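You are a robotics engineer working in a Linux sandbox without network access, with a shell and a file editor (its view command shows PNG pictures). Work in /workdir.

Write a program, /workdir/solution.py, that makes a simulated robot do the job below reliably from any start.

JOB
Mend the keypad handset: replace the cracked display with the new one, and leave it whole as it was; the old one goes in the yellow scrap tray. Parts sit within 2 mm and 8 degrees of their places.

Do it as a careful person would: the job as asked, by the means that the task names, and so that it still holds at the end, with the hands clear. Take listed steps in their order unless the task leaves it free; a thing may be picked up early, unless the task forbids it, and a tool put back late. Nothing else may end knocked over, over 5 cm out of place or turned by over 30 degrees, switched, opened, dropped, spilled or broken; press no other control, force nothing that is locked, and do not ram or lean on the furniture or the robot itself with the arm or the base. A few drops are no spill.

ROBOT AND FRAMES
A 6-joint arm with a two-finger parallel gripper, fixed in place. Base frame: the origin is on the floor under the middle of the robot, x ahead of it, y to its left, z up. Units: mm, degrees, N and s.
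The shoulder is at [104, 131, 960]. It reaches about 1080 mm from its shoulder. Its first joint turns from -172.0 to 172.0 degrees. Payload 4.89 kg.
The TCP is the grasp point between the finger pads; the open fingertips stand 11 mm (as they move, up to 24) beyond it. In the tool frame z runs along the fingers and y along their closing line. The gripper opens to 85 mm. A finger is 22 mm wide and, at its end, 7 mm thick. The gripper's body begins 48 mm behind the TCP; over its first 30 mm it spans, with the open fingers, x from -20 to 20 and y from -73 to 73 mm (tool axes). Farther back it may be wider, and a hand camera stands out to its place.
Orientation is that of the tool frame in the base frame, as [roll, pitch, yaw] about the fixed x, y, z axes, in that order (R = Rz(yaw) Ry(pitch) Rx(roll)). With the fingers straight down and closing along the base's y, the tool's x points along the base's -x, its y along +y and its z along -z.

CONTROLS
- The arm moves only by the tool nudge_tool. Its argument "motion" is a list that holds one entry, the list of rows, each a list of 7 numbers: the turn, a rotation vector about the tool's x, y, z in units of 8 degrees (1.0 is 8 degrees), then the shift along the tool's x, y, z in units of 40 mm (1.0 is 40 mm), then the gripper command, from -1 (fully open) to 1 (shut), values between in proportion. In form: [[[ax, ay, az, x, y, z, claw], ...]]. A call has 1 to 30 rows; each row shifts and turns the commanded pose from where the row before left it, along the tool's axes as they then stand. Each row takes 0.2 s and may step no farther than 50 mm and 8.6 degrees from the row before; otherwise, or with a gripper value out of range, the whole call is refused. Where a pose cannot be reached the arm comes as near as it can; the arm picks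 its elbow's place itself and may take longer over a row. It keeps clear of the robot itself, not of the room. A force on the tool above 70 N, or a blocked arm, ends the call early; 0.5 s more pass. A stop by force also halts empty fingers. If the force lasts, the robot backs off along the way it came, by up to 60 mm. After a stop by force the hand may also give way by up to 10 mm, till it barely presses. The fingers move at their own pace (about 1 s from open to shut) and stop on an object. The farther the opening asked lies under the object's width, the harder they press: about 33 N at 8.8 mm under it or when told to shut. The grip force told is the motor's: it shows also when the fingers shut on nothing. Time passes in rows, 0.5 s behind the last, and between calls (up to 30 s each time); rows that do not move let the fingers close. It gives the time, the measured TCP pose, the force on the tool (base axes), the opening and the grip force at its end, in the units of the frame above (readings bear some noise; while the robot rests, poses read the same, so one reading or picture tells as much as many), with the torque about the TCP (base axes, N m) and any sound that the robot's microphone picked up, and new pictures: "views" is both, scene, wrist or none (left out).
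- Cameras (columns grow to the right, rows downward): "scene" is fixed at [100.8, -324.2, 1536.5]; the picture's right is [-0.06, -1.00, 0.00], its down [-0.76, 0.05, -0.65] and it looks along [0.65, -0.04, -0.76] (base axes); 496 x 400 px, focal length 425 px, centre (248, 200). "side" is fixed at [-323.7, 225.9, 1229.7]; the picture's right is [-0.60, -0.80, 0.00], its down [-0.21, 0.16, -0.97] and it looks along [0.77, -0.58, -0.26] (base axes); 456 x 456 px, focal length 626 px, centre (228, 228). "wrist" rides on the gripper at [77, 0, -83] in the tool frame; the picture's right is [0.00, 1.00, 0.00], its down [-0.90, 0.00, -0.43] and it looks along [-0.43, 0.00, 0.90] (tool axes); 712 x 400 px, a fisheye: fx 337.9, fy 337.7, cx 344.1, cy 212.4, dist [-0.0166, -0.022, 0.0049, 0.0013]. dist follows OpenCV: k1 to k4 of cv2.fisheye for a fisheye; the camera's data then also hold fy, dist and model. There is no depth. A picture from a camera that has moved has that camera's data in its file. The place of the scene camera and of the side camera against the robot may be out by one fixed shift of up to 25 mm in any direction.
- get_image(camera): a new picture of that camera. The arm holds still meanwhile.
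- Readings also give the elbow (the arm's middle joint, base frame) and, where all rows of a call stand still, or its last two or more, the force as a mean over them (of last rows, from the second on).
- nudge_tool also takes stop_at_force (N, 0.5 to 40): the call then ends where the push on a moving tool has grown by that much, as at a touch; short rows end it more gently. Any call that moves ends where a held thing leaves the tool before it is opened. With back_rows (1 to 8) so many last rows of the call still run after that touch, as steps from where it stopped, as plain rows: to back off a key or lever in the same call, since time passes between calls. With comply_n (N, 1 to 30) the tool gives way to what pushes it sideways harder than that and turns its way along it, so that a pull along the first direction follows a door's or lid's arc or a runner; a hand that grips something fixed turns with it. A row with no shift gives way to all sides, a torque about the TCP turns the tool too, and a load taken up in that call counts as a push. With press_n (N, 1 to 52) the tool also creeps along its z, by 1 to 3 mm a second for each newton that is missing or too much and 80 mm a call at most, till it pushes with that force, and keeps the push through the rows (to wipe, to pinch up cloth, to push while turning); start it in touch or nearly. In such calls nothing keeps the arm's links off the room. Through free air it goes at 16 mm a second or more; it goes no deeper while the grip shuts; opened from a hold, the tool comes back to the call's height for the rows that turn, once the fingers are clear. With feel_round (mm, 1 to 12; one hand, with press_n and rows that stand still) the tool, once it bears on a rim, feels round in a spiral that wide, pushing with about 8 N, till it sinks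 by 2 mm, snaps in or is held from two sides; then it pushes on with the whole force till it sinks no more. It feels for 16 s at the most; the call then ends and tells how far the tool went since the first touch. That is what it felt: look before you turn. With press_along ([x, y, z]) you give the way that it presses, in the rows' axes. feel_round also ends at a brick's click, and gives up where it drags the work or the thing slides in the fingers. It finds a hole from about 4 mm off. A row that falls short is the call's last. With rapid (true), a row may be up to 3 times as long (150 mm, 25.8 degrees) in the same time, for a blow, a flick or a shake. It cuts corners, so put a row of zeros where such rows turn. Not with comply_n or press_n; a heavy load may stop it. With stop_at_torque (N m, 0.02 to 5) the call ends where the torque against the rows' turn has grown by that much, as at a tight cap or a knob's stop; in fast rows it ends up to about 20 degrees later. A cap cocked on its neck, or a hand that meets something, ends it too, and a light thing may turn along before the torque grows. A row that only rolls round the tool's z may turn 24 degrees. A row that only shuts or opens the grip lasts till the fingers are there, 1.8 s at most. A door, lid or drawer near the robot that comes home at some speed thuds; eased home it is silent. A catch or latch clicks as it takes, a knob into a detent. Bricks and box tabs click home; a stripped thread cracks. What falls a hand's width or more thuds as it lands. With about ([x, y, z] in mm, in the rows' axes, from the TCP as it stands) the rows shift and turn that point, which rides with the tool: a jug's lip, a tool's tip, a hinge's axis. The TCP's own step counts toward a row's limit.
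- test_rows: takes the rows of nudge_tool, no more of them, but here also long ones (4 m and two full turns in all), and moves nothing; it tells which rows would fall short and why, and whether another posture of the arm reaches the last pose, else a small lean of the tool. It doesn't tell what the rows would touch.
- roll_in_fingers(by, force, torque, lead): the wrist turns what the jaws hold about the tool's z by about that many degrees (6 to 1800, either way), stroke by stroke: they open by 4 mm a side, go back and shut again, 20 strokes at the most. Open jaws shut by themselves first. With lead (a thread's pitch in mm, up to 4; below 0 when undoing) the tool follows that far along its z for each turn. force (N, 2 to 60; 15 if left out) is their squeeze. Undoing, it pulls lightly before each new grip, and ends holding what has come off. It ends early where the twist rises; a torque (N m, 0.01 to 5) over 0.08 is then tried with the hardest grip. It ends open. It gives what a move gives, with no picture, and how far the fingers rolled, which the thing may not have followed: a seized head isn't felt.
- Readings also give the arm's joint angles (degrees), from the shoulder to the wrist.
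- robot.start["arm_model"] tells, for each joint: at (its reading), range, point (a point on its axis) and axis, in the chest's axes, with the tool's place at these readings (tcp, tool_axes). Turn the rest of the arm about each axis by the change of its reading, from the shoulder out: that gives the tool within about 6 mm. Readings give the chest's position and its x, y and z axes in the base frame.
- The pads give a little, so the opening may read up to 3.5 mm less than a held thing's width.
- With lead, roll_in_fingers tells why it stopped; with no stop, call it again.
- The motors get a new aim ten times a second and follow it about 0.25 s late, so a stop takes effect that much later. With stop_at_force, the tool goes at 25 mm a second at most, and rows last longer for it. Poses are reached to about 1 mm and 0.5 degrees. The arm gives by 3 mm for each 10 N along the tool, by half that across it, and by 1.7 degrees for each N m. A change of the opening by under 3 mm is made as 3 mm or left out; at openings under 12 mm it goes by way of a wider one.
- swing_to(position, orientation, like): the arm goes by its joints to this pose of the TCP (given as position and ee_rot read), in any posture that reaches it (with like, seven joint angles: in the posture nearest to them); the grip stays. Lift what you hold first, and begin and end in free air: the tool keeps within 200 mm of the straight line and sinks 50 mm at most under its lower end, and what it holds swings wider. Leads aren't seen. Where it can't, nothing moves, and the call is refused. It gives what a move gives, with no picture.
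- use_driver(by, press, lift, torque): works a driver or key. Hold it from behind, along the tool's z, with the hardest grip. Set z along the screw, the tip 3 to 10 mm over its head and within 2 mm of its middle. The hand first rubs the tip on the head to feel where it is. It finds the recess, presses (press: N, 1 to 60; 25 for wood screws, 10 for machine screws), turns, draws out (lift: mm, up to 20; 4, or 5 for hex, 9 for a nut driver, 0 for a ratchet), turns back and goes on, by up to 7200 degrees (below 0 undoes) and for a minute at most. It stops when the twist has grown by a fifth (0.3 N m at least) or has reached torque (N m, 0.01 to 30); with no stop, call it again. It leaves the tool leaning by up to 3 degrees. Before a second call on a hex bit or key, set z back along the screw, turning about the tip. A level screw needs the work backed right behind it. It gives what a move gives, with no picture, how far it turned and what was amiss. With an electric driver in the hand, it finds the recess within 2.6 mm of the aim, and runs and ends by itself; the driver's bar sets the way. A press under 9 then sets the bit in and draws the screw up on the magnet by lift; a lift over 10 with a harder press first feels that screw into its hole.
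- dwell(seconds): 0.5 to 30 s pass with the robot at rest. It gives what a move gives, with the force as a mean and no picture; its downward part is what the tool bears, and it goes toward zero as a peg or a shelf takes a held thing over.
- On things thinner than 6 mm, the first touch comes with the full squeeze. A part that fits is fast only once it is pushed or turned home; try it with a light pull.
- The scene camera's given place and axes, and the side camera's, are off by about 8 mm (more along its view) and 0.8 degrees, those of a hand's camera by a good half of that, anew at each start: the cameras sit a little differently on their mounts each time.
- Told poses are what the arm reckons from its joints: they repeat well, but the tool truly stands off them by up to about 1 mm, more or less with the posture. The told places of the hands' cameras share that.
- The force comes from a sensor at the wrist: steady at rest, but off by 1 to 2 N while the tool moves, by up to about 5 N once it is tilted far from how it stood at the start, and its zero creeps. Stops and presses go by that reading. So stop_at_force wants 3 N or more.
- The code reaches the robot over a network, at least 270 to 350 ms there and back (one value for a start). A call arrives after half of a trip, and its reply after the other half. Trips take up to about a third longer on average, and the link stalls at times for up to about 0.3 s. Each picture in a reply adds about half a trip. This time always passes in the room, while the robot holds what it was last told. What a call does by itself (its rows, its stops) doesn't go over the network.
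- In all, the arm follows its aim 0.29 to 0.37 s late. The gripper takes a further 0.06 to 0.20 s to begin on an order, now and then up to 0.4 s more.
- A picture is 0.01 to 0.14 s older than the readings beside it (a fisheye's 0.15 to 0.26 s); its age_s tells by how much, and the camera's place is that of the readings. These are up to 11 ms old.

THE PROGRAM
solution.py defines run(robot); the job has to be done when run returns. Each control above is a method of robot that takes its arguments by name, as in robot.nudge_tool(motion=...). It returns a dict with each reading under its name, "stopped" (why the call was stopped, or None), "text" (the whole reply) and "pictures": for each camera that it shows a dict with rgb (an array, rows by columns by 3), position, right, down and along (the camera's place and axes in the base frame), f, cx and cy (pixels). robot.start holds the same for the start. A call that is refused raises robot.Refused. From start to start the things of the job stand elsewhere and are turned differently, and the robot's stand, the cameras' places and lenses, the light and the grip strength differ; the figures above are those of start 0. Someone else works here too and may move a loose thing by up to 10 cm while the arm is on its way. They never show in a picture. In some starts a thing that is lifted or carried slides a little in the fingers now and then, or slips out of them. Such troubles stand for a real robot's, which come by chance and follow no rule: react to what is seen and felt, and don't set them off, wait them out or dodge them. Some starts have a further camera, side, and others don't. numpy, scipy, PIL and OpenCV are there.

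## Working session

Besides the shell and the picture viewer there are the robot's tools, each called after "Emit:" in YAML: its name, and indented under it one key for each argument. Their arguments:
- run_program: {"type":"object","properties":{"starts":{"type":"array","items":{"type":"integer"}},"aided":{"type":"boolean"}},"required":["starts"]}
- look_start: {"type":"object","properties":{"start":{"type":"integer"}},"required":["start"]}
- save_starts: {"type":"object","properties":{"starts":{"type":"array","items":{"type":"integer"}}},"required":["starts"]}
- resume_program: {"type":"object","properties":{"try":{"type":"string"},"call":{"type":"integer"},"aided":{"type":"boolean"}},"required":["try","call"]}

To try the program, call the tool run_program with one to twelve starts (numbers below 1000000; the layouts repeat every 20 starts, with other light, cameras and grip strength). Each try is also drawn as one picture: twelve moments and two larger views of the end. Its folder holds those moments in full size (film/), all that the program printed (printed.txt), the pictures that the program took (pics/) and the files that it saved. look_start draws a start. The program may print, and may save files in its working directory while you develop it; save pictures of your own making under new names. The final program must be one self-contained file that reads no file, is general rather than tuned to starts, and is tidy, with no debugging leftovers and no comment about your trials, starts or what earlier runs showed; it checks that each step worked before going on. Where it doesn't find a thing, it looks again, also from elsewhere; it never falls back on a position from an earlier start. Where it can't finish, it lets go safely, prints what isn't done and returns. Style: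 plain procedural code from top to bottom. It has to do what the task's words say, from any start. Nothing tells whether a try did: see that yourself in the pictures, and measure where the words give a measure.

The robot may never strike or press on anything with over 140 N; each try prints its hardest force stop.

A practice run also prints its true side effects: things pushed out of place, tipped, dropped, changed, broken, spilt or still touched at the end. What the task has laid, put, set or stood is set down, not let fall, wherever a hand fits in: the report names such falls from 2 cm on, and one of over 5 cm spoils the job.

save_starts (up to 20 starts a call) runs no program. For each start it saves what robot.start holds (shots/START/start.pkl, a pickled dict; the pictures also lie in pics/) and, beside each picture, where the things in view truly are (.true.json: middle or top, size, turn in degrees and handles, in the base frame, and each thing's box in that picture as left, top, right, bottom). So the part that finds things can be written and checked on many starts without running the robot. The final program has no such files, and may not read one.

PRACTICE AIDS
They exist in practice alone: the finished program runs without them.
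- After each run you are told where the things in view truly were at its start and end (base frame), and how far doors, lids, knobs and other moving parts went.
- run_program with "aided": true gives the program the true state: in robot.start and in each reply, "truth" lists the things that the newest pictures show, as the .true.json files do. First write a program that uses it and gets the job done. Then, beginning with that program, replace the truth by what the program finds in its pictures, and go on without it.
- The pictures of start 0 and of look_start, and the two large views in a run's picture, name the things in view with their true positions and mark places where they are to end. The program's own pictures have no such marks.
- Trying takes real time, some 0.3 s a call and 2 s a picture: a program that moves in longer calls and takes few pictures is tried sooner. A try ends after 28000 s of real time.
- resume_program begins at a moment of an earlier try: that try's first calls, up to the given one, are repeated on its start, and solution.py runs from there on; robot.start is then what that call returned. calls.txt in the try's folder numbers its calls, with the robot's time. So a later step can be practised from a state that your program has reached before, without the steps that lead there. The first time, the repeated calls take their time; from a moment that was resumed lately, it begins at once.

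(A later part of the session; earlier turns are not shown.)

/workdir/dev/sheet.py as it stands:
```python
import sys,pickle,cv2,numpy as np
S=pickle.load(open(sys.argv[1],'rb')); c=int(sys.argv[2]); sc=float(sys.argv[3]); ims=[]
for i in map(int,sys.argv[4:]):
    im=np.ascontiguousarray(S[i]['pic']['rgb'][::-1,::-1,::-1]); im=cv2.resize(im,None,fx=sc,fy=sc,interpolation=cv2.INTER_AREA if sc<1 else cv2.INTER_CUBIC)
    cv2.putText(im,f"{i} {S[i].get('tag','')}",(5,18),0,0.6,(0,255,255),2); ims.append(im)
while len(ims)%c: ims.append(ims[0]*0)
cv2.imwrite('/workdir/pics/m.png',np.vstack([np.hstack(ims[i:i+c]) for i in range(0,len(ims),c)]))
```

```bash
cd /workdir && python3 dev/sheet.py runs/020_start22/shots.pkl 3 0.7 21 23 24 25 26 28; grep -c . runs/020_start2[24]/log.txt; grep -n "left the tool\|LOST\|heard" runs/020_start2*/log.txt | cut -c1-200; sed -n 93,104p runs/020_start22/calls.txt
```

```text
runs/020_start22/log.txt:348
runs/020_start24/log.txt:342
runs/020_start21/log.txt:13:      #33 [635.0, -472.8, 792.2] [-180.0, 0.1, 89.9] F [-0.1, 0.5, -0.4] gap 48.0 27.4 ['heard: pop']
runs/020_start21/log.txt:76:      #195 [635.2, -473.5, 786.7] [179.9, 0.4, 90.2] F [-4.5, 5.6, 24.7] gap 48.0 27.6 ['heard: snap']
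runs/020_start22/log.txt:13:      #34 [685.1, -573.0, 792.4] [-179.8, 0.0, 89.8] F [-0.3, 0.1, -0.1] gap 48.0 27.3 ['heard: pop']
runs/020_start22/log.txt:110:      #287 [471.7, -425.1, 770.0] [-179.9, -0.2, 84.3] F [-0.5, -0.2, -0.5] gap 34.4 0.1 ['stopped in row 4: the held thing left the tool; the commande']
runs/020_start22/log.txt:120:        #311 [469.8, -424.6, 767.7] [-180.0, -0.2, 173.9] F [-0.2, -0.3, -0.3] gap 44.3 0.2 ['stopped in row 4: the held thing left the tool; the commande']
runs/020_start22/log.txt:147:        #393 [468.1, -439.5, 770.5] [-179.9, 0.2, 83.4] F [-0.2, -0.7, -0.5] gap 34.4 0.0 ['stopped in row 4: the held thing left the tool; the commande']
runs/020_start22/log.txt:154:        #408 [460.0, -424.5, 768.9] [180.0, 0.0, 173.3] F [0.2, -0.6, -1.0] gap 44.3 0.2 ['stopped in row 4: the held thing left the tool; the commande']
runs/020_start22/log.txt:161:        #424 [473.1, -411.1, 770.4] [180.0, 0.0, 83.3] F [0.3, -0.5, -0.6] gap 34.4 0.1 ['stopped in row 4: the held thing left the tool; the commande']
runs/020_start22/log.txt:188:      #479 [459.6, -423.9, 767.7] [-180.0, 0.1, 173.1] F [0.1, -0.5, -1.1] gap 43.7 0.0 ['stopped in row 4: the held thing left the tool; the commande']
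runs/020_start22/log.txt:208:      #526 [469.6, -438.1, 770.5] [-180.0, 0.1, 82.2] F [0.1, -0.7, -1.3] gap 33.5 0.1 ['stopped in row 4: the held thing left the tool; the commande']
runs/020_start22/log.txt:215:      #541 [461.8, -423.1, 767.7] [179.9, 0.0, 172.4] F [0.0, -0.3, -1.2] gap 44.3 0.0 ['stopped in row 4: the held thing left the tool; the commande']
runs/020_start22/log.txt:222:      #556 [474.3, -409.1, 768.9] [179.8, 0.0, 82.3] F [-0.3, -0.4, -1.5] gap 34.4 0.0 ['stopped in row 4: the held thing left the tool; the commande']
runs/020_start22/log.txt:247:      #610 [462.4, -422.4, 768.1] [-179.9, -0.1, 172.2] F [-0.6, -0.2, -1.2] gap 44.3 0.0 ['stopped in row 4: the held thing left the tool; the commande']
runs/020_start22/log.txt:254:      #625 [475.5, -407.9, 770.3] [179.9, 0.1, 81.4] F [-0.1, -0.5, -1.5] gap 34.4 0.0 ['stopped in row 4: the held thing left the tool; the commande']
runs/020_start22/log.txt:268:      #657 [471.1, -438.6, 770.4] [-179.8, -0.4, 81.7] F [-0.7, -0.6, -1.6] gap 34.4 0.1 ['stopped in row 4: the held thing left the tool; the commande']
runs/020_start22/log.txt:275:      #672 [460.5, -421.3, 767.9] [179.9, 0.1, 171.6] F [-0.5, -0.5, -1.6] gap 44.3 0.1 ['stopped in row 4: the held thing left the tool; the commande']
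runs/020_start22/log.txt:299:      #722 [469.7, -437.6, 770.4] [-180.0, 0.3, 81.3] F [-0.7, -0.6, -1.1] gap 34.4 0.0 ['stopped in row 4: the held thing left the tool; the commande']
runs/020_start22/log.txt:313:      #753 [472.1, -408.5, 770.5] [180.0, 0.0, 80.8] F [-1.0, -0.3, -1.4] gap 34.4 0.1 ['stopped in row 4: the held thing left the tool; the commande']
runs/020_start22/log.txt:327:      #783 [468.3, -438.0, 769.1] [-180.0, -0.1, 80.6] F [-0.9, -0.7, -1.3] gap 34.4 0.0 ['stopped in row 4: the held thing left the tool; the commande']
runs/020_start22/log.txt:334:      #798 [457.6, -421.0, 768.5] [-180.0, 0.1, 170.5] F [-0.8, -0.4, -1.2] gap 44.3 0.0 ['stopped in row 4: the held thing left the tool; the commande']
runs/020_start22/log.txt:343:        #815 [489.3, -438.6, 777.2] [-179.8, -0.1, 81.1] F [-1.2, -0.1, -0.4] gap 33.2 0.1 ['stopped in row 4: the held thing left the tool; the commande']
runs/020_start22/log.txt:344:    LOST
runs/020_start23/log.txt:16:      #51 [584.9, -472.9, 791.6] [-179.9, 0.0, 89.9] F [-0.4, -0.6, 0.0] gap 48.0 34.1 ['heard: pop']
runs/020_start23/log.txt:81:      #215 [585.0, -472.6, 787.4] [179.8, 0.1, 90.2] F [-4.3, 5.1, 26.5] gap 48.0 34.1 ['heard: snap']
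runs/020_start24/log.txt:13:      #34 [634.8, -573.3, 791.8] [179.9, -0.2, 89.9] F [0.9, 1.1, 1.1] gap 48.0 26.6 ['heard: pop']
runs/020_start24/log.txt:97:      #242 [483.8, -459.5, 770.1] [179.9, -0.1, 89.5] F [-0.2, 0.8, 1.1] gap 34.3 0.0 ['stopped in row 4: the held thing left the tool; the commande']
runs/020_start24/log.txt:102:      #255 [482.4, -460.0, 770.1] [179.8, -0.1, 89.1] F [0.1, 0.4, 0.2] gap 34.3 0.0 ['stopped in row 4: the held thing left the tool; the commande']
runs/020_start24/log.txt:111:        #274 [483.8, -459.8, 767.7] [180.0, 0.1, 178.7] F [0.1, 0.4, -0.1] gap 44.5 0.0 ['stopped in row 4: the held thing left the tool; the commande']
runs/020_start24/log.txt:125:        #311 [483.1, -458.5, 769.8] [179.7, 0.0, 88.9] F [-0.4, 0.1, -0.2] gap 34.3 0.1 ['stopped in row 4: the held thing left the tool; the commande']
runs/020_start24/log.txt:132:        #336 [484.0, -459.0, 768.8] [179.9, 0.2, 178.6] F [0.0, 0.8, 0.8] gap 44.5 0.1 ['stopped in row 4: the held thing left the tool; the commande']
runs/020_start24/log.txt:146:        #370 [496.0, -459.2, 769.1] [-179.9, -0.1, 178.4] F [0.1, 0.1, 0.0] gap 44.5 0.0 ['stopped in row 4: the held thing left the tool; the commande']
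runs/020_start24/log.txt:153:        #385 [484.8, -443.5, 770.2] [179.9, 0.1, 88.6] F [0.7, 1.0, -0.2] gap 34.3 0.1 ['stopped in row 4: the held thing left the tool; the commande']
runs/020_start24/log.txt:160:        #400 [471.9, -456.5, 769.1] [179.8, -0.1, 178.3] F [0.6, -0.2, 0.6] gap 44.5 0.0 ['stopped in row 4: the held thing left the tool; the commande']
runs/020_start24/log.txt:172:      #419 [483.2, -471.1, 770.1] [179.8, 0.0, 88.2] F [-0.4, 0.7, -0.2] gap 34.3 0.1 ['stopped in row 4: the held thing left the tool; the commande']
runs/020_start24/log.txt:186:      #449 [439.5, -454.0, 768.8] [-180.0, 0.0, 87.7] F [0.9, 1.3, -0.3] gap 34.3 0.2 ['stopped in row 4: the held thing left the tool; the commande']
runs/020_start24/log.txt:213:      #522 [439.7, -454.5, 769.6] [-179.9, 0.1, 87.4] F [1.2, 0.9, -0.7] gap 34.3 0.1 ['stopped in row 4: the held thing left the tool; the commande']
runs/020_start24/log.txt:231:      #557 [439.9, -484.3, 768.8] [-179.7, -0.4, 87.4] F [0.8, 1.1, -0.4] gap 34.3 0.1 ['stopped in row 4: the held thing left the tool; the commande']
runs/020_start24/log.txt:245:      #594 [439.2, -454.7, 769.9] [179.9, -0.2, 87.2] F [1.0, 0.6, -0.7] gap 34.3 0.2 ['stopped in row 4: the held thing left the tool; the commande']
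runs/020_start24/log.txt:272:      #672 [439.3, -455.0, 769.9] [179.9, 0.0, 86.0] F [1.0, 1.3, -1.4] gap 34.3 0.0 ['stopped in row 4: the held thing left the tool; the commande']
runs/020_start24/log.txt:303:      #738 [437.7, -452.7, 770.0] [179.9, 0.1, 85.9] F [1.7, 0.7, -1.0] gap 34.3 0.1 ['stopped in row 4: the held thing left the tool; the commande']
runs/020_start24/log.txt:317:      #773 [435.9, -483.2, 769.0] [-179.9, 0.0, 85.5] F [1.1, 0.3, -1.4] gap 34.3 0.1 ['stopped in row 4: the held thing left the tool; the commande']
runs/020_start24/log.txt:338:      #828 [424.7, -466.3, 767.7] [179.9, -0.1, 174.2] F [0.8, 0.7, -0.9] gap 44.5 0.1 ['stopped in row 4: the held thing left the tool; the commande']
93 186.8 s nudge_tool
94 188.7 s nudge_tool
95 190.3 s nudge_tool
96 193.5 s nudge_tool
97 197.1 s nudge_tool
98 198.6 s nudge_tool
99 200.4 s nudge_tool
100 201.8 s nudge_tool
101 206.6 s nudge_tool
102 207.0 s get_image
103 209.8 s nudge_tool
104 210.1 s get_image
```

View /workdir/pics/m.png

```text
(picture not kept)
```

```bash
cd /workdir && cut -c1-150 runs/020_start24/log.txt | grep -v "^ *> \(set_down\|lay_in\|line_up\|pick\)" | sed -n 67,105p
```

```text
    measure bezel v44 [136.03  75.07 -22.1 ] [ 0.   0.  -0.1] q [0.86 0.94]  jig [ 635.06 -572.86] 89.8
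      #207 [559.9, -459.2, 765.4] [-180.0, 0.4, 89.6] F [-0.5, 0.7, 0.2] gap 41.7 21.1 []
  picked [-0.21  0.47 22.21]
    held True v45 [-0.62 -0.08 22.19] [-0.73 -0.51  0.68] q 0.88
    held True v46 [-0.06 -0.19 22.2 ] [-0.79 -0.33  0.63] q 0.84
        #223 [635.2, -595.8, 788.6] [-178.9, -0.6, 90.5] F [0.0, 0.2, 0.8] gap 41.7 20.7 ['stopped in row 5:']
    touch [-0.27  0.09  1.12] [ 0.31 -0.26  0.08]
        #225 [634.9, -595.9, 787.6] [-178.9, -0.6, 90.5] F [-0.1, 1.0, 0.9] gap 41.7 21.1 ['stopped in row 3:']
    touch [-0.38  0.39  0.12] [ 0.31 -0.26  0.08]
    measure bezel v48 [ 0.06  0.34 -0.25] [ 0.75 -0.55  0.06] q [0.93 0.92]  jig [ 635.02 -572.8 ] 89.9
> install window call 232 t 437.2
    measure window v50 [135.32 151.54 -27.1 ] [ 0.    0.   -0.53] q [0.91 0.89]  jig [ 635.02 -572.8 ] 89.9
      #241 [484.2, -460.0, 767.7] [-180.0, 0.0, 89.5] F [-0.1, 1.3, 6.0] gap 35.9 4.3 []
      #242 [483.8, -459.5, 770.1] [179.9, -0.1, 89.5] F [-0.2, 0.8, 1.1] gap 34.3 0.0 ['stopped in row 4: the held thing left the tool; the commande']
  PICK FAILED
    measure window v52 [135.31 152.75 -27.1 ] [ 0.   0.  -0.5] q [0.89 0.92]  jig [ 635.02 -572.8 ] 89.9
      #254 [482.1, -460.4, 767.5] [179.6, -0.1, 89.2] F [-2.1, 1.4, 6.6] gap 36.3 5.2 []
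      #255 [482.4, -460.0, 770.1] [179.8, -0.1, 89.1] F [0.1, 0.4, 0.2] gap 34.3 0.0 ['stopped in row 4: the held thing left the tool; the commande']
  PICK FAILED
    measure window v54 [135.46 151.33 -27.1 ] [ 0.    0.   -1.18] q [0.83 0.87]  jig [ 635.02 -572.8 ] 89.9
  > put_aside window call 262 t 489.0
    spot [-19.  -97.  -22.1] [0. 0. 0.]
      measure window v57 [135.48 151.09 -27.1 ] [ 0.    0.   -1.22] q [0.9  0.91]  jig [ 634.74 -573.02] 89.8
      any grip: blocked 0.0 (90, 0) [112.48 151.09  -2.23] [-0.    0.   88.78]
        #273 [484.0, -460.1, 766.0] [179.8, 0.2, 178.7] F [-0.2, 0.2, 7.0] gap 46.4 5.6 []
        #274 [483.8, -459.8, 767.7] [180.0, 0.1, 178.7] F [0.1, 0.4, -0.1] gap 44.5 0.0 ['stopped in row 4: the held thing left the tool; the commande
    PICK FAILED
    spot [-19.  -97.  -22.1] [0. 0. 0.]
      measure window v60 [137.37 151.11 -27.1 ] [ 0.    0.   -1.12] q [0.9  0.89]  jig [ 634.79 -573.42] 89.9
      any grip: blocked 0.0 (90, 0) [114.37 151.11  -2.23] [-0.    0.   88.88]
        #294 [484.3, -459.5, 766.5] [180.0, -0.1, 178.7] F [-2.2, 0.5, 5.8] gap 45.2 3.0 []
    PICK FAILED
    spot [-19.  -97.  -22.1] [ 0.  0. -0.]
      measure window v63 [136.61 151.39 -27.1 ] [ 0.    0.   -1.34] q [0.91 0.86]  jig [ 634.84 -573.07] 89.9
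      any grip: blocked 0.0 (0, 0) [113.61 151.39  -0.77] [-0.    0.   -1.34]
        #309 [484.4, -458.9, 764.2] [179.7, 0.0, 88.9] F [-0.2, 0.6, 0.9] gap 48.4 0.3 ['stopped in row 9:']
        #310 [482.9, -459.2, 767.5] [179.4, 0.1, 88.9] F [-0.3, 0.7, 5.4] gap 35.9 4.0 []
        #311 [483.1, -458.5, 769.8] [179.7, 0.0, 88.9] F [-0.4, 0.1, -0.2] gap 34.3 0.1 ['stopped in row 4: the held thing left the tool; the commande
    PICK FAILED
```

```bash
cd /workdir; wc dev/p1.py dev/p2.py dev/dbg.py; cat dev/p1.py
```

```text
  329  2331 16798 dev/p1.py
  594  3449 26476 dev/p2.py
   77   363  5009 dev/dbg.py
 1000  6143 48283 total
"""Swap the cracked display of the keypad handset for the new one.

Lengths are in mm and angles in degrees. Poses are 4 x 4 matrices. A part's frame lies in the middle of its foot, with
x toward the keypad and z up; the jig's frame lies in the middle of the handset's board.
"""
import cv2
import numpy as np
from scipy.ndimage import gaussian_filter1d
from scipy.optimize import least_squares
from scipy.spatial.transform import Rotation

now = {}  # the robot, its last reply, its commanded pose, the camera's true mount and where the things are


# ---------------------------------------------------------------- geometry

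def frame(place=(0, 0, 0), turn=(0, 0, 0)):
    pose = np.eye(4)
    pose[:3, :3] = Rotation.from_euler('xyz', turn, degrees=True).as_matrix()
    pose[:3, 3] = place
    return pose


def apply(pose, points):
    return points @ pose[:3, :3].T + pose[:3, 3]


def seen_from(origin, pose):
    return np.linalg.inv(origin) @ pose


def apart(one, other):
    return np.linalg.norm((one - other)[:3, 3])


def turn_of(pose):
    return Rotation.from_matrix(pose[:3, :3]).as_rotvec(degrees=True)


def yaw(pose):
    return np.degrees(np.arctan2(pose[1, 0], pose[0, 0]))


def tilt(pose):
    return np.degrees(np.arccos(min(1.0, abs(pose[2, 2]))))


def wrap(angle):
    return (angle + 180) % 360 - 180


def level(pose, height=None):
    return frame([*pose[:2, 3], pose[2, 3] if height is None else height], [0, 0, yaw(pose)])


def raised(pose, by):
    return frame([0, 0, by]) @ pose


def tip(gap):
    """How far the fingertips stand beyond the TCP at this opening."""
    return np.sqrt(57.15 ** 2 - (gap / 2 - 6) ** 2) - 33.4


def outline(back, front, half, top, tint, foot=None, corner=1.0, sides='fbs', hole=False, step=2.0):
    """Edge points of a rectangle (front, back, sides): place, outward normal, the tint that fades outward, layer.

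    With a foot, the top edge (layer 1) counts where the wall faces away from the camera, else the foot (layer -1).
    """
    xs = np.linspace(back + corner, front - corner, max(2, int((front - back - 2 * corner) / step) + 1))
    ys = np.linspace(corner - half, half - corner, max(2, int(2 * (half - corner) / step) + 1))
    rim = [(x, side * half, 0, side) for side in (1, -1) for x in xs if 's' in sides]
    rim += [(front, y, 1, 0) for y in ys if 'f' in sides] + [(back, y, -1, 0) for y in ys if 'b' in sides]
    out = -1 if hole else 1
    layers = [(top, 0)] if foot is None else [(top, 1), (foot, -1)]
    return np.array([(x, y, z, out * a, out * b, 0, *tint, layer) for z, layer in layers for x, y, a, b in rim])


# ---------------------------------------------------------------- the things of the job

LIGHT = np.array([0.33, 0.34, 0.33])
PALE = np.array([0.8, -0.1, 0.3])
RED = np.array([1.0, -1.3, 0.3])
GREEN = np.array([-0.8, 1.3, -0.5])
WARM = np.array([0.8, 0.2, -1.0])

JIG = np.vstack([outline(-84.9, 84.9, 54.9, -15, -GREEN, foot=-21, corner=9, step=4),
                 outline(56, 67.1, 17.5, -1.4, WARM, foot=-15, corner=1.5, sides='fs'),
                 outline(-67.1, -56, 17.5, -1.4, WARM, foot=-15, corner=1.5, sides='bs')])
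COVER = np.vstack([outline(-55.8, 55.8, 24.05, 8.6, RED, foot=0, corner=9),
                   outline(-44.8, -1.05, 16.87, 8.6, RED, foot=7.9, corner=2, hole=True),
                   outline(9.35, 47.7, 18.2, 8.6, RED, foot=7.9, corner=2, hole=True)])
WINDOW = np.vstack([outline(-20.95, 20.95, 16.0, 1.55, LIGHT),
                    outline(-24.15, 24.15, 19.2, 1.55, -LIGHT, foot=0.9, corner=2)])
BEZEL = np.vstack([outline(-25.7, 25.7, 20.8, 5, PALE, foot=2, corner=1.5),
                   outline(-20.4, 20.4, 15.2, 5.3, PALE, foot=4.2, hole=True)])
RIMS = [outline(-25.6, 25.6, 20.7, 5.5, PALE, foot=1.5, corner=1.5, sides=sides) for sides in ('fb', 's')]
FACE = np.vstack([outline(-20.43, 17.44, 15.44, 3.5, -LIGHT), outline(18.37, 21.77, 10.95, 3.6, WARM, step=1)])
DISPLAY = np.vstack([outline(-21.95, 21.95, 17.05, 3.5, PALE / 2 - GREEN, corner=1.5), FACE])
BACK = outline(-21.95, 21.95, 17.05, 3.5, LIGHT - GREEN / 2, foot=0, corner=1.5)
TRAY = outline(-45, 45, 60, 18, WARM + RED / 2, foot=5, corner=10, step=3)
HANDSET = np.vstack([JIG, COVER])
GLAZED = WINDOW + 5 * np.eye(10)[2]  # the bezel with the window in it is measured by the window's sharper edges

# sure: least agreement of a find; seat: place on the board; hold: height of the fingertips over the foot;
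# squeeze: by how much the opening asked lies under the width
THINGS = {
    'jig': dict(edges=JIG, sure=0.6),
    'tray': dict(edges=TRAY, sure=0.7),
    'cover': dict(edges=COVER, sure=0.68, size=(112, 48, 8.6), seat=(0, 0, 0), hold=1.5, squeeze=9),
    'glazed bezel': dict(edges=GLAZED, sure=0.68, size=(51, 41, 6.6), seat=(-23, 0, 0), hold=1.0, squeeze=7),
    'bezel': dict(edges=BEZEL, sure=0.68, size=(51, 41, 6), seat=(-23, 0, 0), hold=1.0, squeeze=7),
    'window': dict(edges=WINDOW, sure=0.68, size=(49, 39, 1.6), seat=(-23, 0, 5), hold=-0.8, squeeze=4.5),
    'new display': dict(edges=DISPLAY, sure=0.7, size=(44, 34, 3.5), seat=(-23, 0, 0), hold=-0.2, squeeze=4.5),
    'cracked display': dict(edges=DISPLAY, sure=0.7, size=(44, 34, 3.5), seat=(-23, 0, 0), hold=-0.2, squeeze=4.5),
    'upturned display': dict(edges=BACK, sure=0.7, size=(44, 34, 3.5), seat=(-23, 0, 0), hold=-0.2, squeeze=4.5),
}
BAR = (4.15, 10.4)  # the middle and the width of the bar between the cover's openings
ONE_WAY = ('cover', 'new display', 'cracked display')  # the others look the same when turned half round
FREEDOM = {'jig': (0.01, 0.01), 'tray': (2.0, 0.01)}  # how far their height and lean may give in a fit
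LEANS = [(0, 0)] + [(a * x, a * y) for a in (20, 40) for x, y in ((1, 0), (-1, 0), (0, 1), (0, -1))]
PLATE, MAT = -14.0, -22.1  # heights over the board: of the jig's plate and of the mat
VIEW, SURVEY = 50, 235  # heights of the TCP over the board when looking
# blocks (x, y, length, width, top): the plate, the clamps, the handset and its keys; the tray's floor and walls
BLOCKS = {'jig': [(0, 0, 172, 112, PLATE), (0, 0, 137, 38, -1.4), (0, 0, 114, 50, 0), (28.5, 0, 42, 40, 9)],
          'tray': [(0, 0, 90, 120, 3.5), (43, 0, 6, 122, 18), (-43, 0, 6, 122, 18), (0, 58, 92, 6, 18), (0, -58, 92, 6, 18)]}
HAND = frame(turn=[180, 0, 0])  # the tool over a part, with the camera on its keypad side
AXIS, REACH = np.array([60.0, 0.0]), 905  # the arm's first axis, and how far from it the tool can point straight down


# ---------------------------------------------------------------- seeing

def view_of(picture, reply=None):
    """A picture with its camera's pose; one from the wrist also has the hand's state."""
    told = np.eye(4)
    told[:3, :3] = Rotation.from_matrix(np.array([picture[key] for key in ('right', 'down', 'along')]).T).as_matrix()
    told[:3, 3] = picture['position']
    view = dict(picture, rgb=picture['rgb'].astype(np.float32), told=told)
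    if reply is not None:
        view.update(tool=frame(reply['position'], reply['ee_rot']), gap=reply['finger_gap'])
    return view


def camera(view):
    return view['told'] @ now['mount'] if 'tool' in view else view['told']


def project(view, points):
    eye = camera(view)
    x, y, z = np.moveaxis((points - eye[:3, 3]) @ eye[:3, :3], -1, 0)
    if 'dist' in view:
        radius = np.hypot(x, y) + 1e-9
        angle = np.arctan2(radius, z)
        scale = angle * np.polyval([*view['dist'][::-1], 1], np.minimum(angle, 1.3) ** 2) / radius
    else:
        scale = 1 / np.maximum(z, 1e-3)
    return np.stack([view['cx'] + view['f'] * scale * x, view['cy'] + view.get('fy', view['f']) * scale * y], -1)


def sample(view, pixels):
    pixels = np.clip(pixels, -9, 9999).astype(np.float32)
    return cv2.remap(view['rgb'], pixels[..., 0], pixels[..., 1], cv2.INTER_CUBIC)


def in_sight(view, points):
    """Which points lie in the wrist picture and not behind a finger."""
    u, v = np.moveaxis(project(view, points), -1, 0)
    rows, columns = view['rgb'].shape[:2]
    clear = (u > 4) & (u < columns - 5) & (v > 4) & (v < rows - 5) & (np.hypot(u - view['cx'], v - view['cy']) < 335)
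    eye = seen_from(view['tool'], camera(view))[:3, 3]
    rays = apply(np.linalg.inv(view['tool']), points) - eye + 1e-9
    pad, end = view['gap'] / 2, tip(view['gap'])
    for box in (((-12, pad - 0.8, -60), (12, pad + 8.5, end + 0.8)), ((-9, pad, -60), (9, pad + 17, end - 7)),
                ((-20, pad + 3, -60), (20, pad + 50, end - 33))):
        for side in (1, -1):
            a, b = ((np.array(corner) * (1, side, 1) - eye) / rays for corner in box)
            enters = np.minimum(a, b).max(-1)
            clear &= (enters > np.maximum(a, b).min(-1)) | (enters > 1)
    return clear


def plane(pose, half_x, half_y, height=0.0, step=1.0):
    """A grid of points on a plane of the pose's frame, indexed by x and then y."""
    x, y = np.meshgrid(np.arange(-half_x, half_x + 1e-6, step), np.arange(-half_y, half_y + 1e-6, step), indexing='ij')
    return apply(pose, np.stack([x, y, np.full_like(x, height)], -1))


def is_green(rgb):
    return (rgb[..., 1] > 1.3 * rgb[..., 0]) & (rgb[..., 1] > 1.12 * rgb[..., 2]) & (rgb[..., 1] > 35)


def match(view, edges, pose, reach):
    """For each edge point in sight: its index, the picture's edge within reach (pixels), its normal and a weight."""
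    points, normals = apply(pose, edges[:, :3]), edges[:, 3:6] @ pose[:3, :3].T
    faces = ((camera(view)[:3, 3] - points) * normals).sum(1)
    index = np.nonzero(in_sight(view, points) & (faces * edges[:, 9] <= 0))[0]
    if len(index) == 0:
        return index, np.zeros((0, 2)), np.zeros((0, 2)), np.zeros(0)
    points, normals = points[index], normals[index]
    pixels = project(view, points)
    along = project(view, points + 0.5 * np.cross(normals, pose[:3, 2])) - pixels
    along /= np.linalg.norm(along, axis=1)[:, None]
    across = along[:, ::-1] * (1, -1)
    across *= np.sign(((project(view, points + 0.5 * normals) - pixels) * across).sum(1))[:, None]
    steps = np.arange(-reach - 3, reach + 3.01, 0.25)
    line = pixels[:, None] + steps[:, None] * across[:, None]
    profile = sum(sample(view, line + shift * along[:, None]) for shift in range(-2, 3)) / 5
    fall = -4 * gaussian_filter1d((profile * edges[index, None, 6:9]).sum(-1), 2.5, axis=1, order=1)
    before, here, after, steps = fall[:, 11:-13], fall[:, 12:-12], fall[:, 13:-11], steps[12:-12]
    merit = np.where((here >= before) & (here > after) & (here > 1.5), here * np.exp(-0.5 * (steps / reach) ** 2), 0)
    best = np.arange(len(index)), merit.argmax(1)
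    bend = np.minimum(before[best] - 2 * here[best] + after[best], -1e-6)
    offset = steps[best[1]] + 0.125 * np.clip((before[best] - after[best]) / bend, -1, 1)
    return index, pixels + offset[:, None] * across, across, np.tanh(here[best] / 8) * (merit[best] > 0)


def misses(view, edges, pose, found, reach):
    """How far the edges lie off their matches, with the outliers damped."""
    index, pixels, across, weight = found
    return weight * np.arcsinh(((project(view, apply(pose, edges[index, :3])) - pixels) * across).sum(1) * 5 / reach)


def agreement(view, edges, pose):
    """The share of the edges that the picture shows where the pose puts them."""
    weight = match(view, edges, pose, 1)[3]
    return weight.sum() / max(len(weight), 0.4 * (edges[:, 9] >= 0).sum())


def pose_errors(change, views, edges, guess, found, reach, slack):
    pose = guess @ frame(change[:3], change[3:])
    return np.concatenate([misses(view, edges, pose, hits, reach) for view, hits in zip(views, found)] + [change / slack])


def fit(views, edges, guess, height=3.0, lean=3.0, reaches=(5, 3, 2, 2)):
    """The pose near the guess that suits the views best, and its agreement. Height and lean say how free those are."""
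    slack = np.array([5, 5, height, lean, lean, 5])
    change, pose = np.zeros(6), guess
    for reach in reaches:
        found = [match(view, edges, pose, reach) for view in views]
        change = least_squares(pose_errors, change, method='lm', max_nfev=70,
                               args=(views, edges, guess, found, reach, slack)).x
        pose = guess @ frame(change[:3], change[3:])
    return pose, min(agreement(view, edges, pose) for view in views)


def search(view, edges, centre, span, turn, count):
    """The likeliest poses of the edges in the centre's plane, within span and turn of it."""
    edges = edges[edges[:, 9] >= 0][::2]
    radius = int(np.hypot(edges[:, 0], edges[:, 1]).max()) + 2
    kinds, kind_of = np.unique(edges[:, [2, 6, 7, 8]], axis=0, return_inverse=True)
    falls = []
    for height, *tint in kinds:
        points = plane(centre, span + radius, span + radius, height)
        slope = np.array(np.gradient(cv2.GaussianBlur(sample(view, project(view, points)) @ tint, (0, 0), 0.7)))
        falls.append((-slope / (np.hypot(*slope) + 4) * in_sight(view, points)).astype(np.float32))
    size = 2 * span + 1
    best, best_turn = np.full((size, size), -1e9), np.zeros((size, size))
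    for angle in np.linspace(-turn, turn, 2 * int(turn * radius / 100) + 3):
        spin = frame(turn=[0, 0, angle])[:2, :2]
        score = np.zeros((size, size), np.float32)
        for edge, kind in zip(edges, kind_of.ravel()):
            i, j = np.round(spin @ edge[:2]).astype(int) + radius
            for fall, share in zip(falls[kind], spin @ edge[3:5]):
                score += fall[i:i + size, j:j + size] * np.float32(share)
        best_turn[score > best] = angle
        best = np.maximum(best, score)
    poses = []
    for _ in range(count):
        i, j = np.unravel_index(best.argmax(), best.shape)
        poses.append(centre @ frame([i - span, j - span, 0], [0, 0, best_turn[i, j]]))
        best[max(0, i - 3):i + 4, max(0, j - 3):j + 4] = -1e9
    return poses


def leaning(view, edges, centre, lean):
    """The edges of a leaning part as they appear on the centre's plane."""
    eye, points = seen_from(centre, camera(view))[:3, 3], apply(lean, edges[:, :3])
    flat = points + (eye - points) * points[:, 2:] / (points - eye)[:, 2:]
    return np.hstack([flat * (1, 1, 0), edges[:, 3:]])


def cracks(view, pose):
    """How much fine bright detail the glass of a display shows."""
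    points = plane(pose @ frame([-2, 0, 0]), 13, 10, 3.5, 0.5)
    glass = cv2.GaussianBlur(sample(view, project(view, points)) @ LIGHT, (0, 0), 0.7)
    lines = cv2.morphologyEx(glass, cv2.MORPH_TOPHAT, np.ones((7, 7)))
    return np.percentile(lines * in_sight(view, points), 90)


def looks_like(name, view, pose):
    """Tell the two displays and a display's bare back apart."""
    if 'display' not in name:
        return True
    if name == 'upturned display' and agreement(view, FACE, pose) > 0.3:
        return False
    return (cracks(view, pose) > 10) == (name == 'cracked display')


def bare_mat(view, points):
    """Which points of a grid lie on the empty mat or just beside it; its green rails show as dark lines."""
    rgb = cv2.GaussianBlur(sample(view, project(view, points)), (0, 0), 0.8)
    seen = in_sight(view, points)
    green = is_green(rgb) & seen
    patches = cv2.findContours(green.astype(np.uint8), cv2.RETR_EXTERNAL, cv2.CHAIN_APPROX_SIMPLE)[0]
    mat = np.zeros(green.shape, np.uint8)
    if patches:
        cv2.fillConvexPoly(mat, cv2.convexHull(max(patches, key=cv2.contourArea)), 1)
    shade = cv2.morphologyEx(np.log(np.maximum(rgb[..., 1], 0) + 10), cv2.MORPH_OPEN, np.ones((5, 5)))
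    lines = cv2.morphologyEx(shade, cv2.MORPH_BLACKHAT, np.ones((9, 9))) > 0.13
    return np.where(cv2.erode(mat, np.ones((13, 13))), green & ~lines, seen & cv2.dilate(mat, np.ones((29, 29))))


def red_shapes(view):
    """Rough poses of what looks like the cover on the green mat, the likeliest first."""
    eye = camera(view)[:3, 3]
    points = plane(frame([0, 0, 750]), 1100, 1100, step=2)
    rgb = sample(view, project(view, points))
    red = (rgb[..., 0] > 1.6 * rgb[..., 1:].max(-1)) & (rgb[..., 0] > 50)
    red = cv2.morphologyEx(red.astype(np.uint8), cv2.MORPH_CLOSE, np.ones((5, 5)))
    green, shapes = is_green(rgb), []
    for contour in cv2.findContours(red, cv2.RETR_EXTERNAL, cv2.CHAIN_APPROX_NONE)[0]:
        middle, sides, angle = cv2.minAreaRect(contour)
        length = 2 * max(sides)
        if 70 < length < 170 and 1.6 < max(sides) / (min(sides) + 1) < 3:
            around = np.zeros_like(red)
            cv2.circle(around, (int(middle[0]), int(middle[1])), int(max(sides)), 1, int(max(sides) / 3))
            place = eye + (points[int(middle[1]), int(middle[0])] - eye) * 117 / length - (0, 0, 7)
            shapes.append((green[around > 0].mean(), frame(place, [0, 0, 90 * (sides[0] > sides[1]) - angle])))
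    return [pose for share, pose in sorted(shapes, key=lambda shape: -shape[0]) if share > 0.3]
```

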